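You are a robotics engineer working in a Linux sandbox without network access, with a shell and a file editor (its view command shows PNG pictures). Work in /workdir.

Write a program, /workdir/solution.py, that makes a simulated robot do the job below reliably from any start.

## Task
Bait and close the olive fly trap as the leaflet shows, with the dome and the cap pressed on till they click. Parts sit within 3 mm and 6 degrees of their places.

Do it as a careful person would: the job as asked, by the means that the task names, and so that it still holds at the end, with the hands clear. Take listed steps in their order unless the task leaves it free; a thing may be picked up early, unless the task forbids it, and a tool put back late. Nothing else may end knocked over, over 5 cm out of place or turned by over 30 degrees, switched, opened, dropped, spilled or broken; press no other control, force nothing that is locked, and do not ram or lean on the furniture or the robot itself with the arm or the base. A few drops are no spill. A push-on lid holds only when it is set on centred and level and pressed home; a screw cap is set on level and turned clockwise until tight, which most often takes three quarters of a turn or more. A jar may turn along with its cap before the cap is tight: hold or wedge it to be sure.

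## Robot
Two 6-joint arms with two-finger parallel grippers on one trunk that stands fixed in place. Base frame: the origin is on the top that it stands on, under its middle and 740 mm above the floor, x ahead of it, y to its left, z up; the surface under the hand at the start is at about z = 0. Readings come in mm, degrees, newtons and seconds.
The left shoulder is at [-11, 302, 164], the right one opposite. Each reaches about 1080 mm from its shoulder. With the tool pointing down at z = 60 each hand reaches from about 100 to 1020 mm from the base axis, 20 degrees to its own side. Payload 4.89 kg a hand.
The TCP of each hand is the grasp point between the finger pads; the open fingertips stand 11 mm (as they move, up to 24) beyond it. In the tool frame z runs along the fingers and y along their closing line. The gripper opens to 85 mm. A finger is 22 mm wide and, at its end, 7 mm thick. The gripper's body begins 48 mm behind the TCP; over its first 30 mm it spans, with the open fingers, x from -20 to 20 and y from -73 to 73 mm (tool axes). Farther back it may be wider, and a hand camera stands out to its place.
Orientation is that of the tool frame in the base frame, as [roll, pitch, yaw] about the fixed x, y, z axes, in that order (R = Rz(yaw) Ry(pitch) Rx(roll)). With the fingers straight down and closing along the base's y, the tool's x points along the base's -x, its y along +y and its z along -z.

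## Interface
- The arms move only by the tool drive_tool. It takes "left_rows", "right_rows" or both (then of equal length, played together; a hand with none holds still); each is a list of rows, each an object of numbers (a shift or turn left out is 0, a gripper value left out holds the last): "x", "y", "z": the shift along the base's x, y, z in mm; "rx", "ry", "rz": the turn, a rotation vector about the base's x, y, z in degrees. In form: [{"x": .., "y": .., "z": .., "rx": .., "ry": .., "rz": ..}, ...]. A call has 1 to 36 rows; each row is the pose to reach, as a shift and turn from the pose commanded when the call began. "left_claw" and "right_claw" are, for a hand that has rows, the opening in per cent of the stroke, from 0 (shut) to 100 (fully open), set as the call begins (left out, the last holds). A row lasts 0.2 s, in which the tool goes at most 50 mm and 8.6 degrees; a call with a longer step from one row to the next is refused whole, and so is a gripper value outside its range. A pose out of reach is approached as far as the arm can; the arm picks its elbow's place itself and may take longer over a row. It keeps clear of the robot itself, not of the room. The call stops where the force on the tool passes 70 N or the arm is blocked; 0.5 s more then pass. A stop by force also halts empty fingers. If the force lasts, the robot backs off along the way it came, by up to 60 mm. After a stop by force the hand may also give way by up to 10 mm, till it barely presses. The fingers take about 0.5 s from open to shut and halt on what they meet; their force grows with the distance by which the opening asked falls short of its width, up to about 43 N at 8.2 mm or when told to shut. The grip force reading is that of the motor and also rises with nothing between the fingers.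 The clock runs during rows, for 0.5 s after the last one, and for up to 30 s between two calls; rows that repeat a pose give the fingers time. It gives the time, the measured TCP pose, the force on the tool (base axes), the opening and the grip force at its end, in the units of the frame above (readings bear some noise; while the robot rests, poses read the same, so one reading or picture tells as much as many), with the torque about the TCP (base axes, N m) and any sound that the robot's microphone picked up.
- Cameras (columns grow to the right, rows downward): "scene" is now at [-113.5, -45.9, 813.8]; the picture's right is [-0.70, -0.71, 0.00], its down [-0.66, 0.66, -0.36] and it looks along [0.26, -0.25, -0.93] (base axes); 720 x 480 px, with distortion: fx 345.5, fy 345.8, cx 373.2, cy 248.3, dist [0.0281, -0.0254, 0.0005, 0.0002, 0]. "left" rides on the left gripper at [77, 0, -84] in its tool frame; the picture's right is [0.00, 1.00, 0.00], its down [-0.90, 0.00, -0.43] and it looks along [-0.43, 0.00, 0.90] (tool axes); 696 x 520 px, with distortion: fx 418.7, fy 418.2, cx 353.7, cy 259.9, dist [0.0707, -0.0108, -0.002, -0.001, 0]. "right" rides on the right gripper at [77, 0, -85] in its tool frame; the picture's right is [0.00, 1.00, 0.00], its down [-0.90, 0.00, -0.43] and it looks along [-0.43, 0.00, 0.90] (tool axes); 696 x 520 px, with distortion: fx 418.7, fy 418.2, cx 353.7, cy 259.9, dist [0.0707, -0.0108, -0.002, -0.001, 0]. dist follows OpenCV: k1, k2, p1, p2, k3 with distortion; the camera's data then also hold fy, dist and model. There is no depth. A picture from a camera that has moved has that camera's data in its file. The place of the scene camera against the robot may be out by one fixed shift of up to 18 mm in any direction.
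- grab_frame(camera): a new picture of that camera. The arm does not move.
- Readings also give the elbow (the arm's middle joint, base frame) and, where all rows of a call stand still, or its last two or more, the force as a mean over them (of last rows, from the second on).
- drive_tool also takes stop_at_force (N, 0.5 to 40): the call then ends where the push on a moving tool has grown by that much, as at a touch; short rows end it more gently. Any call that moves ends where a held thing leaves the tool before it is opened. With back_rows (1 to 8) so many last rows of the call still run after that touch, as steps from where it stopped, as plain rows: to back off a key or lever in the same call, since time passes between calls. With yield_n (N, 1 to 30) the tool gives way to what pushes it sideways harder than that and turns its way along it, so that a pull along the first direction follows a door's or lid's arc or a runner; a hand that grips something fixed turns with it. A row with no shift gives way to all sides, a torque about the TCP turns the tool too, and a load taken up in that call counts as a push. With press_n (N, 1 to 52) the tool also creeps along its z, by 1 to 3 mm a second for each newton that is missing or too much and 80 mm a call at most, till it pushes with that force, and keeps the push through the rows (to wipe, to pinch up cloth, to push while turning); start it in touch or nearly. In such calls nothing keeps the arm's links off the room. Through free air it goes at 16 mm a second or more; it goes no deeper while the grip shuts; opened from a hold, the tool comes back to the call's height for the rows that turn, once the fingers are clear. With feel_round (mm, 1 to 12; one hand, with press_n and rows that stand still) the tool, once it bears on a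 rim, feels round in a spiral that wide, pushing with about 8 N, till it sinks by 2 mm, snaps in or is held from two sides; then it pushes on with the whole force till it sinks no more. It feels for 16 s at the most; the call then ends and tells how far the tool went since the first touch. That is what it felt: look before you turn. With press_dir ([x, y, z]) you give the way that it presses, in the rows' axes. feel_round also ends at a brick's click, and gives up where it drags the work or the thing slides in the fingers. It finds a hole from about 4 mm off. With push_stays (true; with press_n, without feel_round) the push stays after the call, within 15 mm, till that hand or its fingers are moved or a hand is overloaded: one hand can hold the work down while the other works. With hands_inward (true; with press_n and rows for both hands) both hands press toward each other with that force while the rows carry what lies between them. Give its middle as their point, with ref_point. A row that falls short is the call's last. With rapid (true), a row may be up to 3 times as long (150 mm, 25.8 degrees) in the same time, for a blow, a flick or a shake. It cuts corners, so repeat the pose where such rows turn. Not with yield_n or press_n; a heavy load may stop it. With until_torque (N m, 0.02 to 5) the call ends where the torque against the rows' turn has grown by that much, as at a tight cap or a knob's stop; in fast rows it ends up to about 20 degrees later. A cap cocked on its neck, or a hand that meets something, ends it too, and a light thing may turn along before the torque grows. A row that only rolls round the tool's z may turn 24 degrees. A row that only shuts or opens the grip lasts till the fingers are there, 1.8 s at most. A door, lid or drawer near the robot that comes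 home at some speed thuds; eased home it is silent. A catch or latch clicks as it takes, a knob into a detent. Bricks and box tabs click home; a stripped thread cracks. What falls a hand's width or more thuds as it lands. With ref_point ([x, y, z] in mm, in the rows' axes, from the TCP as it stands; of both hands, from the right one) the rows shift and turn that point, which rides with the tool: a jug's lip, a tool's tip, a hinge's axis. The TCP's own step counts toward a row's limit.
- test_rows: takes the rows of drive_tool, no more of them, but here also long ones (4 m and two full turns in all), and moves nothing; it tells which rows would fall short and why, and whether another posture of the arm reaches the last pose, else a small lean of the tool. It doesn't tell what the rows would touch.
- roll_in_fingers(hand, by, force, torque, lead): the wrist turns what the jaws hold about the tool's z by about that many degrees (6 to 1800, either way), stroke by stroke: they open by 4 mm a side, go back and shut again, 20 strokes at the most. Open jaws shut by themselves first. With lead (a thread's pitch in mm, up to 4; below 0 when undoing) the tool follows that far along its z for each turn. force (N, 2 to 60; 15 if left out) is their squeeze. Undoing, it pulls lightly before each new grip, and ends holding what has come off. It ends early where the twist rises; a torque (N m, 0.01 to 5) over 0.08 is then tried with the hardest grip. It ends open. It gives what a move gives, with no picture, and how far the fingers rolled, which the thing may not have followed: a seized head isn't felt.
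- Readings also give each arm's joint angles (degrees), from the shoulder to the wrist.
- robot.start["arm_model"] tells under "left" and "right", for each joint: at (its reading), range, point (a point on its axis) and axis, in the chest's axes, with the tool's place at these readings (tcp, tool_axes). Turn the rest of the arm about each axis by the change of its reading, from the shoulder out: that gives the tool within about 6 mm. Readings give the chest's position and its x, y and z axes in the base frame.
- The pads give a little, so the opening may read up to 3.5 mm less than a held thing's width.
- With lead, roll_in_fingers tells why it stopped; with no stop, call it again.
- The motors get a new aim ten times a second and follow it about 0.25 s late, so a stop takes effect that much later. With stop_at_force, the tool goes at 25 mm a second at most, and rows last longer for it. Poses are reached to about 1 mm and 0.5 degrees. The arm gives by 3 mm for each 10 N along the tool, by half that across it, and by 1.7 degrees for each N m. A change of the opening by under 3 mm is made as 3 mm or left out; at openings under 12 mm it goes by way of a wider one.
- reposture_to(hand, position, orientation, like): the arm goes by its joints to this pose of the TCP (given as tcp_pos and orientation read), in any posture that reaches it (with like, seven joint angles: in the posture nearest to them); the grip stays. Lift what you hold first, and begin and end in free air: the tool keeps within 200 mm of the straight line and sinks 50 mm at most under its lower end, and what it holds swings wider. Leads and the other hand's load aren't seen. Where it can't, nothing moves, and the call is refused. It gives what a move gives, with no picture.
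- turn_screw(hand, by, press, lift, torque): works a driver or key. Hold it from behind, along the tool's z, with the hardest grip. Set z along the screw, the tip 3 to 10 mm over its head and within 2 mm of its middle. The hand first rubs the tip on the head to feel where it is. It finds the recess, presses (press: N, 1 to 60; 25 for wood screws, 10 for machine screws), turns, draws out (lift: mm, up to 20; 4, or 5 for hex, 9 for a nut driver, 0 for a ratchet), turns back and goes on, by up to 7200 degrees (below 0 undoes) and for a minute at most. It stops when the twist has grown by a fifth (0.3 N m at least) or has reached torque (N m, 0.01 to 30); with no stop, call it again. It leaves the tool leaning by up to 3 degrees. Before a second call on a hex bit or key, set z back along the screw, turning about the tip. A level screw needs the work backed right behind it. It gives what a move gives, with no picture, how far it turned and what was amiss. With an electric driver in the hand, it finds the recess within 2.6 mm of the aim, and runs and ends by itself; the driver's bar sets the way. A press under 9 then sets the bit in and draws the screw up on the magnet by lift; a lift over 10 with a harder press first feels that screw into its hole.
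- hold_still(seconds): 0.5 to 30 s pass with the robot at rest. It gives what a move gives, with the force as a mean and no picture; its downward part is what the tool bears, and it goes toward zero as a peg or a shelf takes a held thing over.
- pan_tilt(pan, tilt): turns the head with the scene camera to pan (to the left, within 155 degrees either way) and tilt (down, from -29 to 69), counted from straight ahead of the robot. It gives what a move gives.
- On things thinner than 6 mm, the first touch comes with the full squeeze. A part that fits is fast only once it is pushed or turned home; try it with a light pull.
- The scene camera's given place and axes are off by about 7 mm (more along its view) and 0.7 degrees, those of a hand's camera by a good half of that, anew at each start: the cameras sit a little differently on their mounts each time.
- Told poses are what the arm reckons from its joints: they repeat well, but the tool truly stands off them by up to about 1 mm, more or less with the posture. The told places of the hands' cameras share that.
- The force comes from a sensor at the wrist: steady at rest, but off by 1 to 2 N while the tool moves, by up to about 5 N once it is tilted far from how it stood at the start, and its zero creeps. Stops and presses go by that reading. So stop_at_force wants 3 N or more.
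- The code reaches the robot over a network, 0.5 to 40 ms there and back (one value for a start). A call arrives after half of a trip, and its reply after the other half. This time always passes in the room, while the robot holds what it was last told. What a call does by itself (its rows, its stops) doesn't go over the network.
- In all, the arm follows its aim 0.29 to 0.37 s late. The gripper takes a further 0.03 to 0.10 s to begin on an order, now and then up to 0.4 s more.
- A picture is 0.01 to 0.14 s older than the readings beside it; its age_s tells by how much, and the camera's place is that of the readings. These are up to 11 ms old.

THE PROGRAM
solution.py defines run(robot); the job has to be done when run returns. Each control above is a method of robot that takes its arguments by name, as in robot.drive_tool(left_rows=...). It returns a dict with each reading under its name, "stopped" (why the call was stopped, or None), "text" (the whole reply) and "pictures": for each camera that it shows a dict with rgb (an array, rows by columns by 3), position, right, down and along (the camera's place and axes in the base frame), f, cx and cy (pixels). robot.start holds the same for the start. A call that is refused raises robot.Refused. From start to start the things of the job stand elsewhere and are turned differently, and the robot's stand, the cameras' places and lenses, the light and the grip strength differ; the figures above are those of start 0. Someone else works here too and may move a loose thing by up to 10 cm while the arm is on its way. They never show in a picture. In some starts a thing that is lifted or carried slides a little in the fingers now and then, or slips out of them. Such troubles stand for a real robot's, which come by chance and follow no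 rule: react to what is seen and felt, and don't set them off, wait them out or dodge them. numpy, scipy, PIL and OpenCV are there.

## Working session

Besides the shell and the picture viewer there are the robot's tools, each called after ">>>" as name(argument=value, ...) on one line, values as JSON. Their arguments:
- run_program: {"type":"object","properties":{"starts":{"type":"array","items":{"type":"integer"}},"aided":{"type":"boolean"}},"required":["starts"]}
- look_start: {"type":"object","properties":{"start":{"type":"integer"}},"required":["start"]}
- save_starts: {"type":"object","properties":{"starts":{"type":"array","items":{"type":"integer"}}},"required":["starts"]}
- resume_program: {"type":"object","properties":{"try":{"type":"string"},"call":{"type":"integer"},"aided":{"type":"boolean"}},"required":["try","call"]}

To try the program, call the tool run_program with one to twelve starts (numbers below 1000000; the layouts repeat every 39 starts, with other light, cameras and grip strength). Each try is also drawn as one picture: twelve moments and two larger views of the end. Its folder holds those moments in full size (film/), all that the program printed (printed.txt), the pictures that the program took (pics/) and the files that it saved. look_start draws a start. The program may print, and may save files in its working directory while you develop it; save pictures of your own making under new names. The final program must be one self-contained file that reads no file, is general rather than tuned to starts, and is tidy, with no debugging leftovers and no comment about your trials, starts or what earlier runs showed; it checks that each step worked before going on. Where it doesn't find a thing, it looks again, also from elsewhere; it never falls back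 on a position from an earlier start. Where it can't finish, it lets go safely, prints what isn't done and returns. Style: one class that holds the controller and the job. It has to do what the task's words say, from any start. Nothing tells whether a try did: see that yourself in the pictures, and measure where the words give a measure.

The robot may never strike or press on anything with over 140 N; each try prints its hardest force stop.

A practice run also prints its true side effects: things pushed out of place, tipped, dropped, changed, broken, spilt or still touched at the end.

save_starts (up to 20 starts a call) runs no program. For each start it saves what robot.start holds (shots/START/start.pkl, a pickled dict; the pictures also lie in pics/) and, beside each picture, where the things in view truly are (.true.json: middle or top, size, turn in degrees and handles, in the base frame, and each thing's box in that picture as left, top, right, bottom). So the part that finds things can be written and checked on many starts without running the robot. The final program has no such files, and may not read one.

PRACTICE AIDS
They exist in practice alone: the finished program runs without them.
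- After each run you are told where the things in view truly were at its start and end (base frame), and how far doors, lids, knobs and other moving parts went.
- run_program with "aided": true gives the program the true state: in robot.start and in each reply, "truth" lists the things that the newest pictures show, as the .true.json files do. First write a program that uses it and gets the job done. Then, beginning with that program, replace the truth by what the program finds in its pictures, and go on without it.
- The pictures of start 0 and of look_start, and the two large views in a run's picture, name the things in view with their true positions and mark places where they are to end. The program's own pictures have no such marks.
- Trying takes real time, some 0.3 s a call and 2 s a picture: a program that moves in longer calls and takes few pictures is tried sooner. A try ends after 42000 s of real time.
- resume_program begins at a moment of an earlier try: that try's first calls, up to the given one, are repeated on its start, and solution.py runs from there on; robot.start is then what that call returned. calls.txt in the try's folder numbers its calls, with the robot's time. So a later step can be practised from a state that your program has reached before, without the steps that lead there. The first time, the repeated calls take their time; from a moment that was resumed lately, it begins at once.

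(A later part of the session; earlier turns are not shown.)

>>> run_program(starts=[400,401,402,403,404,405,406,407,408,409,410,411])

```text
start 400: the program ran to its end; ended at 336 s after 293 calls; force stops 0; side effects: none; picture: runs/040_start400/film.png
truly, at the start (base frame, mm): fly trap bowl middle [229.0, -12.0, 22.0], turned 56.0 degrees; bait tablet middle [329.0, -251.0, 11.0], turned 163.0 degrees; bait tablet middle [190.0, -129.0, 11.0], turned 122.0 degrees; bait tablet middle [116.0, -223.0, 11.0], turned 121.0 degrees; lure basket middle [3.0, -129.0, 19.0], turned 40.0 degrees; scent lure middle [335.0, -194.0, 22.0], turned -10.0 degrees; clear trap dome middle [542.0, -496.0, 48.0], turned 23.0 degrees; hanger cap middle [596.0, -333.0, 29.0], turned -178.0 degrees; leaflet middle [553.0, 31.0, 133.0], turned -45.0 degrees; taped carton of refills middle [806.0, -269.0, 55.0], turned -50.0 degrees
truly, at the end (base frame, mm): fly trap bowl middle [229.0, -11.0, 22.0], turned 56.0 degrees; bait tablet middle [266.0, -36.0, 15.0], turned 54.0 degrees; bait tablet middle [232.0, 33.0, 15.0], turned 103.0 degrees; bait tablet middle [190.0, -31.0, 15.0], turned 97.0 degrees; clear trap dome middle [229.0, -11.0, 82.0], turned 80.0 degrees; hanger cap middle [229.0, -11.0, 147.0], turned 178.0 degrees
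Setback: the tablet is no longer there.
The trap is baited and closed.

start 401: the program ran to its end; ended at 379 s after 318 calls; force stops 0; side effects: none; picture: runs/040_start401/film.png
truly, at the start (base frame, mm): fly trap bowl middle [270.0, -166.0, 22.0], turned -35.0 degrees; bait tablet middle [194.0, -91.0, 11.0], turned -137.0 degrees; bait tablet middle [174.0, -32.0, 11.0], turned 13.0 degrees; lure basket middle [100.0, -174.0, 19.0], turned -127.0 degrees; scent lure middle [451.0, -291.0, 22.0], turned -8.0 degrees; clear trap dome middle [328.0, -385.0, 48.0], turned 148.0 degrees; hanger cap middle [609.0, -292.0, 29.0], turned -135.0 degrees; leaflet middle [516.0, 39.0, 133.0], turned -40.0 degrees
truly, at the end (base frame, mm): fly trap bowl middle [271.0, -167.0, 22.0], turned -34.0 degrees; bait tablet middle [252.0, -127.0, 15.0], turned -141.0 degrees; bait tablet middle [316.0, -171.0, 15.0], turned -85.0 degrees; lure basket middle [271.0, -167.0, 118.0], turned -130.0 degrees; scent lure middle [271.0, -167.0, 125.0], turned -11.0 degrees; clear trap dome middle [271.0, -167.0, 82.0], turned 141.0 degrees; hanger cap middle [271.0, -167.0, 147.0], turned -154.0 degrees
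Setback: the tablet slipped out of the fingers.
Setback: the cap slipped out of the fingers.
The trap is baited and closed.

start 402: the program ran to its end; ended at 360 s after 405 calls; force stops 0; side effects: none; picture: runs/040_start402/film.png
truly, at the start (base frame, mm): fly trap bowl middle [384.0, 281.0, 22.0], turned -129.0 degrees; bait tablet middle [146.0, 139.0, 11.0], turned 103.0 degrees; bait tablet middle [295.0, 401.0, 11.0], turned -89.0 degrees; bait tablet middle [257.0, 310.0, 11.0], turned -10.0 degrees; lure basket middle [117.0, 227.0, 19.0], turned -114.0 degrees; scent lure middle [201.0, 122.0, 22.0], turned 10.0 degrees; clear trap dome middle [169.0, -43.0, 48.0], turned 149.0 degrees; hanger cap middle [311.0, -169.0, 29.0], turned -154.0 degrees; coil of garden wire middle [630.0, 600.0, 10.0], turned -90.0 degrees; leaflet middle [659.0, 218.0, 133.0], turned -91.0 degrees
truly, at the end (base frame, mm): fly trap bowl middle [386.0, 280.0, 22.0], turned -129.0 degrees; bait tablet middle [351.0, 308.0, 15.0], turned -58.0 degrees; bait tablet middle [427.0, 295.0, 15.0], turned -129.0 degrees; bait tablet middle [379.0, 237.0, 15.0], turned -126.0 degrees; scent lure middle [387.0, 280.0, 125.0], turned 15.0 degrees; clear trap dome middle [386.0, 280.0, 82.0], turned 139.0 degrees; hanger cap middle [386.0, 280.0, 147.0], turned -129.0 degrees; taped carton of refills middle [630.0, -210.0, 55.0], turned -95.0 degrees
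Setback: there is no clear way for the arm.
Setback: there is no clear way for the arm.
The trap is baited and closed.

start 403: the program ran to its end; ended at 422 s after 347 calls; force stops 0; side effects: none; picture: runs/040_start403/film.png
truly, at the start (base frame, mm): fly trap bowl middle [298.0, -383.0, 22.0], turned 26.0 degrees; bait tablet middle [361.0, -33.0, 11.0], turned -11.0 degrees; bait tablet middle [254.0, -175.0, 11.0], turned 129.0 degrees; bait tablet middle [-3.0, -259.0, 11.0], turned 178.0 degrees; lure basket middle [263.0, 28.0, 19.0], turned -145.0 degrees; scent lure middle [219.0, -137.0, 22.0], turned -4.0 degrees; clear trap dome middle [447.0, -278.0, 48.0], turned -137.0 degrees; hanger cap middle [433.0, -456.0, 29.0], turned -151.0 degrees; leaflet middle [539.0, -18.0, 133.0], turned -45.0 degrees; taped carton of refills middle [806.0, -269.0, 55.0], turned -50.0 degrees
truly, at the end (base frame, mm): fly trap bowl middle [299.0, -383.0, 22.0], turned 26.0 degrees; bait tablet middle [318.0, -423.0, 15.0], turned -121.0 degrees; bait tablet middle [323.0, -346.0, 15.0], turned -146.0 degrees; bait tablet middle [255.0, -380.0, 15.0], turned 25.0 degrees; lure basket middle [299.0, -383.0, 118.0], turned -132.0 degrees; clear trap dome middle [299.0, -383.0, 82.0], turned -170.0 degrees; hanger cap middle [299.0, -383.0, 147.0], turned -95.0 degrees
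Setback: there is no clear way for the arm.
The trap is baited and closed.

start 404: the program ran to its end; ended at 358 s after 295 calls; force stops 0; side effects: none; picture: runs/040_start404/film.png
truly, at the start (base frame, mm): fly trap bowl middle [423.0, -184.0, 22.0], turned 144.0 degrees; bait tablet middle [334.0, -44.0, 11.0], turned -97.0 degrees; bait tablet middle [25.0, -137.0, 11.0], turned -103.0 degrees; bait tablet middle [148.0, -230.0, 11.0], turned 96.0 degrees; lure basket middle [243.0, -300.0, 19.0], turned -35.0 degrees; scent lure middle [119.0, -186.0, 22.0], turned -55.0 degrees; clear trap dome middle [339.0, -419.0, 48.0], turned -166.0 degrees; hanger cap middle [248.0, -199.0, 29.0], turned -134.0 degrees; leaflet middle [519.0, 21.0, 133.0], turned -44.0 degrees
truly, at the end (base frame, mm): fly trap bowl middle [423.0, -184.0, 22.0], turned 144.0 degrees; bait tablet middle [449.0, -148.0, 15.0], turned -148.0 degrees; bait tablet middle [442.0, -223.0, 15.0], turned 146.0 degrees; bait tablet middle [380.0, -179.0, 15.0], turned -49.0 degrees; lure basket middle [424.0, -184.0, 118.0], turned -25.0 degrees; clear trap dome middle [423.0, -184.0, 82.0], turned -37.0 degrees; hanger cap middle [423.0, -184.0, 147.0], turned -96.0 degrees
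The trap is baited and closed.

start 405: the program ran to its end; ended at 395 s after 338 calls; force stops 0; side effects: none; picture: runs/040_start405/film.png
truly, at the start (base frame, mm): fly trap bowl middle [489.0, -221.0, 22.0], turned 117.0 degrees; bait tablet middle [376.0, -92.0, 11.0], turned -83.0 degrees; bait tablet middle [149.0, -118.0, 11.0], turned 95.0 degrees; bait tablet middle [50.0, -196.0, 11.0], turned -47.0 degrees; lure basket middle [78.0, -94.0, 19.0], turned 99.0 degrees; scent lure middle [229.0, -12.0, 22.0], turned -129.0 degrees; clear trap dome middle [263.0, -274.0, 48.0], turned 127.0 degrees; hanger cap middle [569.0, -391.0, 29.0], turned 135.0 degrees; leaflet middle [514.0, 62.0, 133.0], turned -44.0 degrees
truly, at the end (base frame, mm): fly trap bowl middle [490.0, -221.0, 22.0], turned 117.0 degrees; bait tablet middle [529.0, -200.0, 15.0], turned -40.0 degrees; bait tablet middle [453.0, -197.0, 15.0], turned -133.0 degrees; bait tablet middle [488.0, -265.0, 15.0], turned 138.0 degrees; clear trap dome middle [490.0, -221.0, 82.0], turned 139.0 degrees; hanger cap middle [490.0, -221.0, 147.0], turned 118.0 degrees
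Setback: the tablet slipped out of the fingers.
The trap is baited and closed.

start 406: the program ran to its end; ended at 331 s after 278 calls; force stops 0; side effects: none; picture: runs/040_start406/film.png
truly, at the start (base frame, mm): fly trap bowl middle [318.0, -425.0, 22.0], turned -96.0 degrees; bait tablet middle [195.0, -124.0, 11.0], turned -4.0 degrees; bait tablet middle [250.0, -77.0, 11.0], turned -38.0 degrees; lure basket middle [229.0, -201.0, 19.0], turned 60.0 degrees; scent lure middle [272.0, -9.0, 22.0], turned -7.0 degrees; clear trap dome middle [409.0, -168.0, 48.0], turned 155.0 degrees; hanger cap middle [443.0, -331.0, 29.0], turned 49.0 degrees; leaflet middle [530.0, 45.0, 133.0], turned -46.0 degrees
truly, at the end (base frame, mm): fly trap bowl middle [319.0, -426.0, 22.0], turned -96.0 degrees; bait tablet middle [337.0, -466.0, 15.0], turned -130.0 degrees; bait tablet middle [276.0, -421.0, 15.0], turned -110.0 degrees; bait tablet middle [345.0, -390.0, 15.0], turned 16.0 degrees; clear trap dome middle [319.0, -426.0, 82.0], turned 179.0 degrees; hanger cap middle [319.0, -426.0, 147.0], turned 23.0 degrees
The trap is baited and closed.

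start 407: the program ran to its end; ended at 333 s after 277 calls; force stops 0; side effects: none; picture: runs/040_start407/film.png
truly, at the start (base frame, mm): fly trap bowl middle [193.0, 193.0, 22.0], turned -169.0 degrees; bait tablet middle [265.0, 381.0, 11.0], turned 33.0 degrees; bait tablet middle [351.0, 308.0, 11.0], turned -99.0 degrees; bait tablet middle [393.0, 376.0, 11.0], turned 157.0 degrees; lure basket middle [292.0, 482.0, 19.0], turned 163.0 degrees; scent lure middle [190.0, 315.0, 22.0], turned -139.0 degrees; clear trap dome middle [291.0, -50.0, 48.0], turned 178.0 degrees; hanger cap middle [375.0, 240.0, 29.0], turned 29.0 degrees; leaflet middle [606.0, 254.0, 133.0], turned -78.0 degrees
truly, at the end (base frame, mm): fly trap bowl middle [193.0, 193.0, 22.0], turned -169.0 degrees; bait tablet middle [235.0, 179.0, 15.0], turned -60.0 degrees; bait tablet middle [160.0, 164.0, 15.0], turned 154.0 degrees; bait tablet middle [184.0, 236.0, 15.0], turned -176.0 degrees; lure basket middle [193.0, 193.0, 118.0], turned 174.0 degrees; scent lure middle [194.0, 193.0, 125.0], turned -143.0 degrees; clear trap dome middle [193.0, 193.0, 82.0], turned -155.0 degrees; hanger cap middle [193.0, 193.0, 147.0], turned 11.0 degrees; taped carton of refills middle [630.0, -210.0, 55.0], turned -95.0 degrees
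The trap is baited and closed.

start 408: the program ran to its end; ended at 354 s after 297 calls; force stops 0; side effects: none; picture: runs/040_start408/film.png
truly, at the start (base frame, mm): fly trap bowl middle [260.0, -216.0, 22.0], turned -40.0 degrees; bait tablet middle [312.0, -60.0, 11.0], turned -87.0 degrees; bait tablet middle [49.0, -127.0, 11.0], turned 148.0 degrees; bait tablet middle [124.0, -31.0, 11.0], turned 148.0 degrees; lure basket middle [210.0, -88.0, 19.0], turned 81.0 degrees; scent lure middle [122.0, -99.0, 22.0], turned -99.0 degrees; clear trap dome middle [429.0, -306.0, 48.0], turned -141.0 degrees; hanger cap middle [473.0, -463.0, 29.0], turned -96.0 degrees; leaflet middle [495.0, 32.0, 133.0], turned -48.0 degrees; taped carton of refills middle [806.0, -269.0, 55.0], turned -50.0 degrees
truly, at the end (base frame, mm): fly trap bowl middle [260.0, -217.0, 22.0], turned -40.0 degrees; bait tablet middle [304.0, -224.0, 15.0], turned 163.0 degrees; bait tablet middle [245.0, -175.0, 15.0], turned 154.0 degrees; bait tablet middle [232.0, -251.0, 15.0], turned -117.0 degrees; lure basket middle [260.0, -217.0, 118.0], turned 85.0 degrees; scent lure middle [260.0, -217.0, 125.0], turned -96.0 degrees; clear trap dome middle [260.0, -217.0, 82.0], turned -142.0 degrees; hanger cap middle [260.0, -217.0, 147.0], turned -99.0 degrees
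Setback: the tablet is no longer there.
The trap is baited and closed.

start 409: the program ran to its end; ended at 350 s after 298 calls; force stops 0; side effects: none; picture: runs/040_start409/film.png
truly, at the start (base frame, mm): fly trap bowl middle [234.0, -225.0, 22.0], turned 117.0 degrees; bait tablet middle [397.0, -154.0, 11.0], turned -17.0 degrees; bait tablet middle [358.0, -327.0, 11.0], turned 18.0 degrees; lure basket middle [91.0, -95.0, 19.0], turned 98.0 degrees; scent lure middle [370.0, -104.0, 22.0], turned 118.0 degrees; clear trap dome middle [415.0, -519.0, 48.0], turned -149.0 degrees; hanger cap middle [539.0, -314.0, 29.0], turned -107.0 degrees; leaflet middle [502.0, 66.0, 133.0], turned -49.0 degrees
truly, at the end (base frame, mm): fly trap bowl middle [235.0, -226.0, 22.0], turned 117.0 degrees; bait tablet middle [274.0, -205.0, 15.0], turned -94.0 degrees; bait tablet middle [198.0, -203.0, 15.0], turned 61.0 degrees; bait tablet middle [233.0, -270.0, 15.0], turned -78.0 degrees; clear trap dome middle [235.0, -226.0, 82.0], turned 164.0 degrees; hanger cap middle [235.0, -226.0, 147.0], turned -63.0 degrees
The trap is baited and closed.

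start 410: the program ran to its end; ended at 399 s after 333 calls; force stops 0; side effects: none; picture: runs/040_start410/film.png
truly, at the start (base frame, mm): fly trap bowl middle [188.0, -253.0, 22.0], turned 73.0 degrees; bait tablet middle [405.0, -285.0, 11.0], turned -73.0 degrees; bait tablet middle [247.0, 46.0, 11.0], turned 1.0 degrees; bait tablet middle [145.0, 47.0, 11.0], turned -70.0 degrees; lure basket middle [374.0, -128.0, 19.0], turned 67.0 degrees; scent lure middle [309.0, -139.0, 22.0], turned 136.0 degrees; clear trap dome middle [325.0, -411.0, 48.0], turned -109.0 degrees; hanger cap middle [559.0, -354.0, 29.0], turned -87.0 degrees; leaflet middle [514.0, 19.0, 133.0], turned -38.0 degrees
truly, at the end (base frame, mm): fly trap bowl middle [188.0, -255.0, 22.0], turned 73.0 degrees; bait tablet middle [230.0, -268.0, 15.0], turned -93.0 degrees; bait tablet middle [156.0, -286.0, 15.0], turned -141.0 degrees; bait tablet middle [179.0, -212.0, 15.0], turned 168.0 degrees; lure basket middle [189.0, -256.0, 118.0], turned 89.0 degrees; clear trap dome middle [188.0, -255.0, 82.0], turned -125.0 degrees; hanger cap middle [188.0, -255.0, 147.0], turned -46.0 degrees
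The trap is baited and closed.

start 411: the program ran to its end; ended at 441 s after 368 calls; force stops 0; side effects: none; picture: runs/040_start411/film.png
truly, at the start (base frame, mm): fly trap bowl middle [245.0, -227.0, 22.0], turned -42.0 degrees; bait tablet middle [100.0, -178.0, 11.0], turned -138.0 degrees; bait tablet middle [159.0, -345.0, 11.0], turned 40.0 degrees; bait tablet middle [354.0, -156.0, 11.0], turned -31.0 degrees; lure basket middle [105.0, -42.0, 19.0], turned 60.0 degrees; scent lure middle [157.0, -282.0, 22.0], turned -38.0 degrees; clear trap dome middle [370.0, -446.0, 48.0], turned -96.0 degrees; hanger cap middle [299.0, -84.0, 29.0], turned 32.0 degrees; leaflet middle [445.0, 24.0, 133.0], turned -37.0 degrees
truly, at the end (base frame, mm): fly trap bowl middle [246.0, -227.0, 22.0], turned -42.0 degrees; bait tablet middle [290.0, -236.0, 15.0], turned -150.0 degrees; bait tablet middle [217.0, -260.0, 15.0], turned 28.0 degrees; bait tablet middle [233.0, -184.0, 15.0], turned -28.0 degrees; lure basket middle [246.0, -227.0, 118.0], turned 48.0 degrees; clear trap dome middle [246.0, -227.0, 82.0], turned -45.0 degrees; hanger cap middle [246.0, -227.0, 147.0], turned 20.0 degrees
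Setback: there is no clear way for the arm.
The trap is baited and closed.
```

```bash
cd /workdir; wc -l solution.py; cmp solution.py dev/final_b.py && echo same; ls runs | tail -30
```

```text
1596 solution.py
same
031_start358
031_start360
031_start361
032_start354
033_start357
034_start351
035_start361
036_start351
037_start363
037_start364
037_start366
037_start368
037_start370
037_start371
037_start375
037_start376
038_start370
039_start376
040_start400
040_start401
040_start402
040_start403
040_start404
040_start405
040_start406
040_start407
040_start408
040_start409
040_start410
040_start411
```

View /workdir/runs/040_start401/film.png

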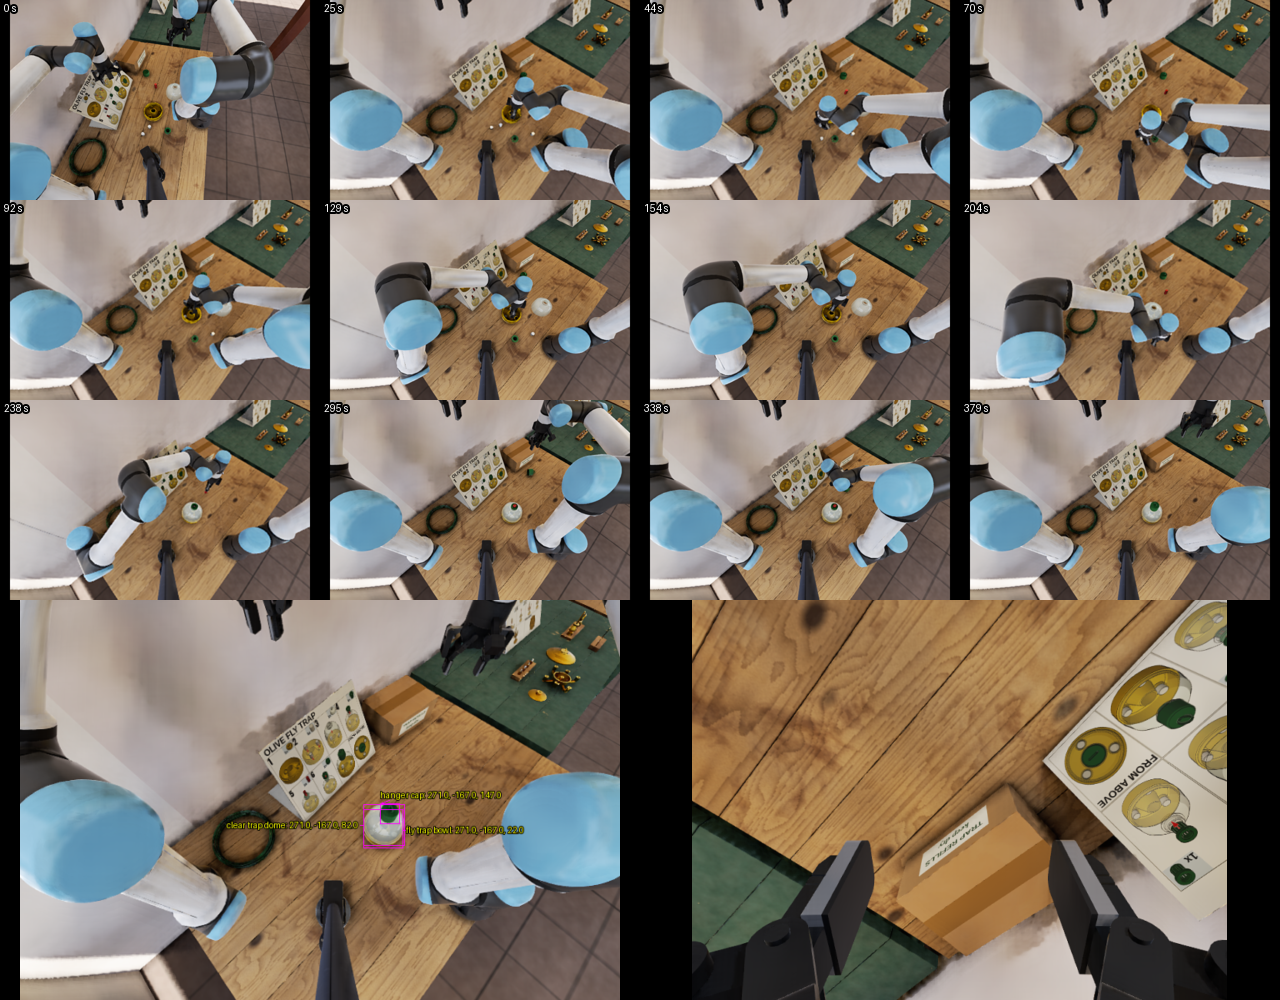

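```bash
cd /workdir; ls runs/040_start401; cat runs/040_start401/printed.txt; sed -n 1,140p solution.py
```

```text
calls.txt
film
film.png
pics
printed.txt
solution.py
Setback: the tablet slipped out of the fingers.
Setback: the cap slipped out of the fingers.
The trap is baited and closed.
"""Bait and close the olive fly trap.

Tablets go into the bowl's cups, the dome is snapped on, basket and lure go into its neck and
the cap is snapped on. Lengths are in mm, angles in degrees and forces in N.

Every part is a turned shape, so its pose is a foot (the middle of its underside) and an axis.
A grip is such a pose in the tool's frame. A tool pose is x, y, z, two leans and a yaw; with no
lean the fingers point straight down and the hand's camera stands on the side opposite the yaw.
"""
from contextlib import contextmanager, suppress
from functools import lru_cache
from itertools import islice, product
from types import SimpleNamespace

import cv2
import numpy as np
from scipy.optimize import least_squares
from scipy.spatial.transform import Rotation

UP = np.array([0.0, 0.0, 1.0])
RAISED = np.array([0.0, 0.0, 1.0, 0.0, 0.0, 0.0])
DOWN = np.diag([-1.0, 1.0, -1.0])
YAWS = np.arange(0, 360, 15)

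# The robot: shoulders, the side to which each arm is offset, and balls that cover fixed parts.
SHOULDERS = {'left': np.array([60.0, 420.0, 164.0]), 'right': np.array([60.0, -420.0, 164.0])}
OFFSET_SIDE = {'left': -1, 'right': 1}
HOUSING, HOUSING_RADIUS = (75, 150), 78
MAST = np.array([-60.0, 0.0, 0.0])
PLINTH_RADIUS, PLINTH_HEIGHT = 98, 75
OTHER = {'left': 'right', 'right': 'left'}
FIXED_BALLS = np.array(
    [(0, 0, 15, 64), (0, 0, 65, 45), (38, 0, 96, 28), (-65, 0, 96, 48)]
    + [((107 - z) / 8, 0, z, 32) for z in range(110, 860, 45)]
    + [(60, y, z, r) for y in (420, -420) for z, r in ((100, 70), (164, 72))], float)
# The middle of the ground that both hands reach with ease, and how far a part is slid at a time.
OPEN_GROUND, SLIDE = np.array([330.0, 0.0, 0.0]), 45
# Rest poses, as bearing and distance from the shoulder, and height.
RESTS = {'left': [(-45, 430, 620), (-45, 270, 620)],
         'right': [(b, 460, 450) for b in (15, -25, -65, -105, -145)]
         + [(b, reach, 600) for b in (55, 35, 15, -25, -65, -105) for reach in (460, 270)]}

# Half sections (radius, height), running outward along the underside and back over the top.
SECTIONS = {
    'bowl': [(26.7, 0), (61, 0), (64.7, 8), (66.3, 34), (62.5, 34), (62, 42), (61.2, 42.8),
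             (58.8, 43), (57.5, 4), (29, 4), (18.2, 42), (15.1, 42)],
    'cup': [(13.6, 0), (13.6, 7.8), (12, 7.8), (10.6, 6.6), (10.6, 0)],
    'tablet': [(0, 0), (9, 0), (10, 1), (10, 21), (9, 22), (0, 22)],
    'dome': [(64, 0), (66.6, 0), (66.8, 11.6), (63.5, 31), (61.2, 46.2), (48.5, 63.7), (22, 73),
             (22, 82), (26.6, 82), (26.6, 85.3), (22, 85.3), (22, 93.3), (20.4, 95.3), (16, 95),
             (15.9, 71.3)],
    'basket': [(0, 0), (12.8, 0), (14.6, 1.5), (14.6, 30), (21, 30), (21, 38), (12.2, 38),
               (12.2, 4), (0, 4)],
    'lure': [(0, 0), (8.4, 0), (10, 1.5), (10, 42.5), (8.4, 44), (0, 44)],
    'cap': [(22, 0), (26.3, 0), (26.1, 30), (24.1, 34.7), (0, 39), (0, 30), (22, 30)],
}
# Radius at which the bowl's three cups stand, and the shape of the cap's hanging loop.
CUP_RING = 44
LOOP_HEIGHT, LOOP_RADIUS, LOOP_WIRE = 46.1, 10.65, 2.4
COLOURS = {'bowl': 'yellow', 'tablet': 'white', 'dome': 'white', 'basket': 'green',
           'lure': 'red', 'cap': 'green'}
# The leaflet's order.
STEPS = ('tablet', 'tablet', 'tablet', 'dome', 'basket', 'lure', 'cap')
# Where a part is gripped: its width there, the height over its foot, and the depth in the fingers.
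GRIPS = {'tablet': (20, 15, 5), 'dome': (44, 91, 5), 'basket': (42, 36, 5),
         'lure': (20, 41, 5), 'cap': (52, 17, 5)}
LEANING_GRIPS = {'tablet': (20, 11.5, 0.5), 'dome': (53, 84.5, 5), 'basket': (42, 34, 5),
                 'lure': (20, 24, 0.5), 'cap': (52, 22, 12)}
UPENDED_GRIPS = {**LEANING_GRIPS, 'basket': (29, 14, 5)}
# The tilts at which a part can come to rest after a fall.
FALLS = {'bowl': (), 'tablet': (90,), 'lure': (90,), 'basket': (77, 180), 'cap': (90, 132), 'dome': (126, 135, 180)}
# Up to this tilt a part is only propped up by something, and can be gripped along its axis.
PROPPED = 40
# Height of each part's foot when it is home, and of the rim that it has to pass.
SEATS = {'bowl': (0, 0), 'tablet': (4, 12), 'dome': (34, 43), 'basket': (99, 129),
         'lure': (103, 137), 'cap': (118, 129)}
# The parts that are pressed on till they click, and those that are alike at both ends.
SNAPS = ('dome', 'cap')
RODS = ('tablet', 'lure')


class Setback(Exception):
    """A step did not work out."""


class NoWay(Setback):
    """The working arm cannot get to where it is needed."""


def turn(axis, degrees):
    """Rotation matrix about an axis."""
    return Rotation.from_rotvec(np.multiply(axis, degrees), degrees=True).as_matrix()


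def unit(vector):
    return vector / (np.linalg.norm(vector, axis=-1, keepdims=True) + 1e-9)


def bearing(degrees):
    """Level unit vector, or one for each angle."""
    angle = np.radians(degrees)
    return np.stack([np.cos(angle), np.sin(angle), 0 * angle], -1)


def direction(vector):
    """Angle of a vector seen from above."""
    return np.degrees(np.arctan2(vector[..., 1], vector[..., 0]))


def apart(a, b):
    """Level distance between places."""
    return np.linalg.norm(np.asarray(a)[..., :2] - np.asarray(b)[..., :2], axis=-1)


def wrap(degrees):
    """The same angle between -180 and 180."""
    return (degrees + 180) % 360 - 180


def slant(axis):
    """Smallest turn, as a rotation vector, that takes the vertical to the axis."""
    return unit(np.cross(UP, axis) + [1e-5, 0, 0]) * np.degrees(np.arccos(np.clip(axis[2], -1, 1)))


def upright_to(axis):
    """Rotation matrix that takes the vertical to an axis."""
    return turn(slant(axis), 1)


def tool_axes(pose):
    """The tool's axes at a pose, or at each of several."""
    return turn(UP, pose[..., 5:]) @ turn(pose[..., 3:] * [1, 1, 0], 1) @ DOWN


def tool_pose(place, axes):
    """The pose of a tool with a place and axes."""
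    tipped = slant(-axes[:, 2])
    yaw = direction(-turn(tipped, -1) @ axes[:, 0])
    return np.r_[place, (turn(UP, -yaw) @ tipped)[:2], yaw]
```

>>> run_program(starts=[412,413,414,415,416,417,418,419,420,421,422,423], aided=false)

```text
start 412: the program ran to its end; ended at 322 s after 280 calls; force stops 0; side effects: none; picture: runs/041_start412/film.png
truly, at the start (base frame, mm): fly trap bowl middle [197.0, -28.0, 22.0], turned 139.0 degrees; bait tablet middle [362.0, -130.0, 11.0], turned 175.0 degrees; bait tablet middle [276.0, -153.0, 11.0], turned 89.0 degrees; lure basket middle [78.0, -257.0, 19.0], turned -83.0 degrees; scent lure middle [267.0, -277.0, 22.0], turned -108.0 degrees; clear trap dome middle [426.0, -209.0, 48.0], turned 49.0 degrees; leaflet middle [496.0, 35.0, 133.0], turned -46.0 degrees; taped carton of refills middle [806.0, -269.0, 55.0], turned -50.0 degrees
truly, at the end (base frame, mm): fly trap bowl middle [196.0, -28.0, 22.0], turned 139.0 degrees; bait tablet middle [211.0, -70.0, 15.0], turned 136.0 degrees; bait tablet middle [153.0, -20.0, 15.0], turned 49.0 degrees; bait tablet middle [225.0, 5.0, 15.0], turned 36.0 degrees; lure basket middle [196.0, -28.0, 118.0], turned -78.0 degrees; clear trap dome middle [196.0, -28.0, 82.0], turned 53.0 degrees; hanger cap middle [196.0, -28.0, 147.0], turned 141.0 degrees
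The trap is baited and closed.

start 413: the program ran to its end; ended at 377 s after 330 calls; force stops 0; side effects: none; picture: runs/041_start413/film.png
truly, at the start (base frame, mm): fly trap bowl middle [256.0, -198.0, 22.0], turned -109.0 degrees; bait tablet middle [324.0, -73.0, 11.0], turned -2.0 degrees; bait tablet middle [84.0, -71.0, 11.0], turned 68.0 degrees; lure basket middle [175.0, -7.0, 19.0], turned -1.0 degrees; scent lure middle [421.0, -286.0, 22.0], turned 81.0 degrees; clear trap dome middle [332.0, -410.0, 48.0], turned -65.0 degrees; hanger cap middle [510.0, -338.0, 29.0], turned 115.0 degrees; leaflet middle [533.0, -14.0, 133.0], turned -49.0 degrees
truly, at the end (base frame, mm): fly trap bowl middle [258.0, -253.0, 22.0], turned -108.0 degrees; bait tablet middle [267.0, -296.0, 15.0], turned -88.0 degrees; bait tablet middle [291.0, -223.0, 15.0], turned 54.0 degrees; bait tablet middle [216.0, -238.0, 15.0], turned -133.0 degrees; lure basket middle [258.0, -253.0, 118.0], turned 12.0 degrees; clear trap dome middle [258.0, -253.0, 82.0], turned -38.0 degrees; hanger cap middle [258.0, -253.0, 147.0], turned 132.0 degrees
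Setback: the views of the bowl do not agree.
Setback: there is no clear way for the arm.
The trap is baited and closed.

start 414: the program ran to its end; ended at 645 s after 520 calls; force stops 0; side effects: none; picture: runs/041_start414/film.png
truly, at the start (base frame, mm): fly trap bowl middle [239.0, -393.0, 22.0], turned -36.0 degrees; bait tablet middle [116.0, -176.0, 11.0], turned 45.0 degrees; bait tablet middle [372.0, -255.0, 11.0], turned -179.0 degrees; bait tablet middle [183.0, -247.0, 11.0], turned 63.0 degrees; lure basket middle [286.0, -38.0, 19.0], turned 154.0 degrees; scent lure middle [284.0, -284.0, 22.0], turned 102.0 degrees; clear trap dome middle [542.0, -474.0, 48.0], turned -106.0 degrees; hanger cap middle [241.0, -124.0, 29.0], turned 94.0 degrees; leaflet middle [484.0, 56.0, 133.0], turned -47.0 degrees; taped carton of refills middle [806.0, -269.0, 55.0], turned -50.0 degrees
truly, at the end (base frame, mm): fly trap bowl middle [280.0, -368.0, 22.0], turned -38.0 degrees; bait tablet middle [252.0, -402.0, 15.0], turned 64.0 degrees; bait tablet middle [263.0, -327.0, 15.0], turned -43.0 degrees; bait tablet middle [323.0, -375.0, 15.0], turned 177.0 degrees; lure basket middle [280.0, -368.0, 118.0], turned 160.0 degrees; clear trap dome middle [280.0, -368.0, 82.0], turned -130.0 degrees; hanger cap middle [280.0, -368.0, 147.0], turned 81.0 degrees
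Setback: the tablet slipped out of the fingers.
Setback: the tablet slipped out of the fingers.
Setback: the tablet slipped out of the fingers.
Setback: there is no clear way for the arm.
Setback: there is no clear way for the arm.
The trap is baited and closed.

start 415: the program ran to its end; ended at 411 s after 333 calls; force stops 0; side effects: none; picture: runs/041_start415/film.png
truly, at the start (base frame, mm): fly trap bowl middle [265.0, -306.0, 22.0], turned 14.0 degrees; bait tablet middle [37.0, -114.0, 11.0], turned -155.0 degrees; bait tablet middle [155.0, -23.0, 11.0], turned 101.0 degrees; bait tablet middle [80.0, -224.0, 11.0], turned 124.0 degrees; lure basket middle [196.0, -107.0, 19.0], turned 146.0 degrees; scent lure middle [69.0, -90.0, 22.0], turned -33.0 degrees; clear trap dome middle [391.0, -142.0, 48.0], turned 128.0 degrees; hanger cap middle [535.0, -260.0, 29.0], turned 159.0 degrees; leaflet middle [504.0, 35.0, 133.0], turned -45.0 degrees; taped carton of refills middle [806.0, -269.0, 55.0], turned -50.0 degrees
truly, at the end (base frame, mm): fly trap bowl middle [266.0, -306.0, 22.0], turned 14.0 degrees; bait tablet middle [224.0, -295.0, 15.0], turned -41.0 degrees; bait tablet middle [298.0, -275.0, 15.0], turned 40.0 degrees; bait tablet middle [276.0, -349.0, 15.0], turned 62.0 degrees; lure basket middle [266.0, -306.0, 118.0], turned 164.0 degrees; clear trap dome middle [266.0, -306.0, 82.0], turned 111.0 degrees; hanger cap middle [266.0, -306.0, 147.0], turned -165.0 degrees
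The trap is baited and closed.

start 416: the program ran to its end; ended at 300 s after 274 calls; force stops 0; side effects: none; picture: runs/041_start416/film.png
truly, at the start (base frame, mm): fly trap bowl middle [242.0, -204.0, 22.0], turned 34.0 degrees; bait tablet middle [288.0, -95.0, 11.0], turned 129.0 degrees; bait tablet middle [153.0, -108.0, 11.0], turned 68.0 degrees; lure basket middle [397.0, -151.0, 19.0], turned 79.0 degrees; scent lure middle [134.0, -54.0, 22.0], turned 66.0 degrees; clear trap dome middle [485.0, -370.0, 48.0], turned -107.0 degrees; hanger cap middle [386.0, -267.0, 29.0], turned 117.0 degrees; leaflet middle [473.0, 63.0, 133.0], turned -52.0 degrees; taped carton of refills middle [806.0, -269.0, 55.0], turned -50.0 degrees
truly, at the end (base frame, mm): fly trap bowl middle [242.0, -206.0, 22.0], turned 33.0 degrees; bait tablet middle [262.0, -166.0, 15.0], turned 87.0 degrees; bait tablet middle [198.0, -208.0, 15.0], turned 104.0 degrees; bait tablet middle [267.0, -243.0, 15.0], turned -64.0 degrees; scent lure middle [243.0, -206.0, 125.0], turned 65.0 degrees; clear trap dome middle [242.0, -206.0, 82.0], turned -149.0 degrees; hanger cap middle [242.0, -206.0, 147.0], turned 153.0 degrees
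The trap is baited and closed.

start 417: the program ran to its end; ended at 422 s after 351 calls; force stops 0; side effects: none; picture: runs/041_start417/film.png
truly, at the start (base frame, mm): fly trap bowl middle [190.0, -301.0, 22.0], turned 0.0 degrees; bait tablet middle [211.0, -53.0, 11.0], turned -103.0 degrees; bait tablet middle [249.0, -29.0, 11.0], turned 106.0 degrees; bait tablet middle [77.0, -222.0, 11.0], turned -174.0 degrees; lure basket middle [49.0, -76.0, 19.0], turned 81.0 degrees; scent lure middle [199.0, -139.0, 22.0], turned -26.0 degrees; clear trap dome middle [390.0, -103.0, 48.0], turned 41.0 degrees; hanger cap middle [316.0, -437.0, 29.0], turned 127.0 degrees; leaflet middle [509.0, 45.0, 133.0], turned -46.0 degrees
truly, at the end (base frame, mm): fly trap bowl middle [190.0, -303.0, 22.0], turned 0.0 degrees; bait tablet middle [228.0, -281.0, 15.0], turned -88.0 degrees; bait tablet middle [190.0, -347.0, 15.0], turned -14.0 degrees; bait tablet middle [152.0, -281.0, 15.0], turned -9.0 degrees; lure basket middle [190.0, -303.0, 118.0], turned 81.0 degrees; clear trap dome middle [190.0, -303.0, 82.0], turned 26.0 degrees; hanger cap middle [190.0, -303.0, 147.0], turned -179.0 degrees
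Setback: the views of the basket do not agree.
The trap is baited and closed.

start 418: the program ran to its end; ended at 306 s after 268 calls; force stops 0; side effects: none; picture: runs/041_start418/film.png
truly, at the start (base frame, mm): fly trap bowl middle [193.0, -283.0, 22.0], turned 40.0 degrees; bait tablet middle [61.0, -237.0, 11.0], turned 141.0 degrees; bait tablet middle [289.0, -144.0, 11.0], turned 148.0 degrees; bait tablet middle [174.0, 16.0, 11.0], turned 143.0 degrees; lure basket middle [335.0, -225.0, 19.0], turned -93.0 degrees; scent lure middle [184.0, -74.0, 22.0], turned -10.0 degrees; clear trap dome middle [397.0, -359.0, 48.0], turned -169.0 degrees; hanger cap middle [523.0, -281.0, 29.0], turned -57.0 degrees; leaflet middle [503.0, 11.0, 133.0], turned -56.0 degrees
truly, at the end (base frame, mm): fly trap bowl middle [196.0, -284.0, 22.0], turned 42.0 degrees; bait tablet middle [153.0, -293.0, 15.0], turned -67.0 degrees; bait tablet middle [226.0, -317.0, 15.0], turned 126.0 degrees; bait tablet middle [210.0, -241.0, 15.0], turned -113.0 degrees; lure basket middle [197.0, -284.0, 118.0], turned -114.0 degrees; clear trap dome middle [196.0, -284.0, 82.0], turned 143.0 degrees; hanger cap middle [196.0, -284.0, 147.0], turned -19.0 degrees
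The trap is baited and closed.

start 419: the program ran to its end; ended at 301 s after 290 calls; force stops 0; side effects: none; picture: runs/041_start419/film.png
truly, at the start (base frame, mm): fly trap bowl middle [260.0, -180.0, 22.0], turned 138.0 degrees; bait tablet middle [408.0, -272.0, 11.0], turned 139.0 degrees; bait tablet middle [279.0, 4.0, 11.0], turned 14.0 degrees; bait tablet middle [156.0, -140.0, 11.0], turned 43.0 degrees; lure basket middle [412.0, -156.0, 19.0], turned -39.0 degrees; scent lure middle [372.0, -118.0, 22.0], turned -28.0 degrees; clear trap dome middle [354.0, -393.0, 48.0], turned -134.0 degrees; hanger cap middle [605.0, -454.0, 29.0], turned 57.0 degrees; leaflet middle [492.0, 7.0, 133.0], turned -44.0 degrees
truly, at the end (base frame, mm): fly trap bowl middle [262.0, -180.0, 22.0], turned 138.0 degrees; bait tablet middle [275.0, -222.0, 15.0], turned 42.0 degrees; bait tablet middle [291.0, -148.0, 15.0], turned -43.0 degrees; bait tablet middle [218.0, -171.0, 15.0], turned -135.0 degrees; lure basket middle [262.0, -181.0, 118.0], turned -51.0 degrees; scent lure middle [262.0, -181.0, 125.0], turned -40.0 degrees; clear trap dome middle [262.0, -180.0, 82.0], turned -150.0 degrees; hanger cap middle [262.0, -180.0, 147.0], turned 18.0 degrees
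Setback: the tablet slipped out of the fingers.
Setback: the dome slipped out of the fingers.
The trap is baited and closed.

start 420: the program ran to its end; ended at 335 s after 299 calls; force stops 0; side effects: none; picture: runs/041_start420/film.png
truly, at the start (base frame, mm): fly trap bowl middle [356.0, -160.0, 22.0], turned -106.0 degrees; bait tablet middle [186.0, -37.0, 11.0], turned -163.0 degrees; bait tablet middle [163.0, -322.0, 11.0], turned -119.0 degrees; bait tablet middle [235.0, 26.0, 11.0], turned -138.0 degrees; lure basket middle [225.0, -248.0, 19.0], turned -93.0 degrees; scent lure middle [85.0, -258.0, 22.0], turned -21.0 degrees; clear trap dome middle [281.0, -362.0, 48.0], turned -100.0 degrees; hanger cap middle [408.0, -453.0, 29.0], turned 108.0 degrees; leaflet middle [632.0, -230.0, 133.0], turned -89.0 degrees; taped carton of refills middle [630.0, -610.0, 55.0], turned -95.0 degrees
truly, at the end (base frame, mm): fly trap bowl middle [301.0, -113.0, 22.0], turned -106.0 degrees; bait tablet middle [312.0, -156.0, 15.0], turned -179.0 degrees; bait tablet middle [258.0, -101.0, 15.0], turned -180.0 degrees; bait tablet middle [333.0, -83.0, 15.0], turned -36.0 degrees; lure basket middle [302.0, -113.0, 118.0], turned -93.0 degrees; scent lure middle [302.0, -113.0, 125.0], turned -7.0 degrees; clear trap dome middle [301.0, -113.0, 82.0], turned -101.0 degrees; hanger cap middle [301.0, -113.0, 147.0], turned -166.0 degrees; leaflet middle [632.0, -230.0, 133.0], turned -89.0 degrees
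Setback: the views of the bowl do not agree.
The trap is baited and closed.

start 421: the program ran to its end; ended at 349 s after 295 calls; force stops 0; side effects: none; picture: runs/041_start421/film.png
truly, at the start (base frame, mm): fly trap bowl middle [291.0, -245.0, 22.0], turned -134.0 degrees; bait tablet middle [40.0, -196.0, 11.0], turned 72.0 degrees; bait tablet middle [156.0, 14.0, 11.0], turned 98.0 degrees; bait tablet middle [188.0, -295.0, 11.0], turned -160.0 degrees; lure basket middle [381.0, -153.0, 19.0], turned 134.0 degrees; scent lure middle [232.0, -352.0, 22.0], turned -159.0 degrees; clear trap dome middle [487.0, -341.0, 48.0], turned 137.0 degrees; hanger cap middle [340.0, -403.0, 29.0], turned -58.0 degrees; leaflet middle [559.0, 0.0, 133.0], turned -46.0 degrees
truly, at the end (base frame, mm): fly trap bowl middle [291.0, -247.0, 22.0], turned -134.0 degrees; bait tablet middle [280.0, -289.0, 15.0], turned -62.0 degrees; bait tablet middle [259.0, -216.0, 15.0], turned 113.0 degrees; bait tablet middle [333.0, -235.0, 15.0], turned -144.0 degrees; lure basket middle [290.0, -247.0, 118.0], turned 135.0 degrees; clear trap dome middle [291.0, -247.0, 82.0], turned 153.0 degrees; hanger cap middle [291.0, -247.0, 147.0], turned -74.0 degrees
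Setback: there is no clear way for the arm.
The trap is baited and closed.

start 422: the program ran to its end; ended at 914 s after 614 calls; force stops 0; side effects: none; picture: runs/041_start422/film.png
truly, at the start (base frame, mm): fly trap bowl middle [204.0, -210.0, 22.0], turned -65.0 degrees; bait tablet middle [297.0, 33.0, 11.0], turned -29.0 degrees; bait tablet middle [346.0, -25.0, 11.0], turned 146.0 degrees; bait tablet middle [178.0, 75.0, 11.0], turned -173.0 degrees; lure basket middle [379.0, -181.0, 19.0], turned -170.0 degrees; scent lure middle [319.0, -68.0, 22.0], turned -119.0 degrees; clear trap dome middle [268.0, -397.0, 48.0], turned -177.0 degrees; hanger cap middle [368.0, -563.0, 29.0], turned 13.0 degrees; leaflet middle [625.0, -150.0, 133.0], turned -90.0 degrees; taped carton of refills middle [630.0, -610.0, 55.0], turned -95.0 degrees; coil of garden wire middle [630.0, 200.0, 10.0], turned -90.0 degrees
truly, at the end (base frame, mm): fly trap bowl middle [203.0, -209.0, 22.0], turned -65.0 degrees; bait tablet middle [164.0, -228.0, 15.0], turned 81.0 degrees; bait tablet middle [206.0, -165.0, 15.0], turned -57.0 degrees; lure basket middle [203.0, -209.0, 118.0], turned -174.0 degrees; scent lure middle [203.0, -210.0, 125.0], turned -124.0 degrees; clear trap dome middle [203.0, -209.0, 82.0], turned -164.0 degrees; hanger cap middle [391.0, -175.0, 23.0], turned -84.0 degrees; leaflet middle [625.0, -150.0, 133.0], turned -90.0 degrees
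Setback: the dome slipped out of the fingers.
Setback: the cap slipped out of the fingers.
Setback: the cap does not rest as it seemed to.
Setback: the cap does not rest as it seemed to.
Setback: the cap does not rest as it seemed to.
Setback: the cap does not rest as it seemed to.
Setback: the cap does not rest as it seemed to.
Setback: the cap does not rest as it seemed to.
Setback: the fingers did not close on the cap.
Setback: the cap does not rest as it seemed to.
Setback: the fingers did not close on the cap.
Setback: the cap does not rest as it seemed to.
Setback: the cap does not rest as it seemed to.
Setback: the cap does not rest as it seemed to.
Setback: the cap does not stay in one place.
Setback: the cap does not rest as it seemed to.
Setback: the cap does not rest as it seemed to.
Setback: the cap does not rest as it seemed to.
Setback: the cap does not rest as it seemed to.
Setback: the fingers did not close on the cap.
Setback: the cap does not rest as it seemed to.
Setback: the cap does not rest as it seemed to.
Setback: the cap does not rest as it seemed to.
Setback: the cap does not rest as it seemed to.
Setback: the cap does not rest as it seemed to.
Not done: cap.

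start 423: the program ran to its end; ended at 327 s after 277 calls; force stops 0; side effects: none; picture: runs/041_start423/film.png
truly, at the start (base frame, mm): fly trap bowl middle [262.0, -235.0, 22.0], turned -39.0 degrees; bait tablet middle [347.0, -47.0, 11.0], turned 172.0 degrees; bait tablet middle [143.0, -196.0, 11.0], turned -150.0 degrees; bait tablet middle [22.0, -210.0, 11.0], turned -83.0 degrees; lure basket middle [189.0, -104.0, 19.0], turned 93.0 degrees; scent lure middle [348.0, -354.0, 22.0], turned -34.0 degrees; clear trap dome middle [317.0, -491.0, 48.0], turned -17.0 degrees; hanger cap middle [443.0, -207.0, 29.0], turned -22.0 degrees; leaflet middle [512.0, 16.0, 133.0], turned -36.0 degrees; taped carton of refills middle [806.0, -269.0, 55.0], turned -50.0 degrees
truly, at the end (base frame, mm): fly trap bowl middle [264.0, -235.0, 22.0], turned -39.0 degrees; bait tablet middle [308.0, -241.0, 15.0], turned 132.0 degrees; bait tablet middle [248.0, -193.0, 15.0], turned 109.0 degrees; bait tablet middle [236.0, -269.0, 15.0], turned 101.0 degrees; lure basket middle [264.0, -235.0, 118.0], turned 98.0 degrees; clear trap dome middle [264.0, -235.0, 82.0], turned -11.0 degrees; hanger cap middle [264.0, -235.0, 147.0], turned 20.0 degrees
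The trap is baited and closed.
```

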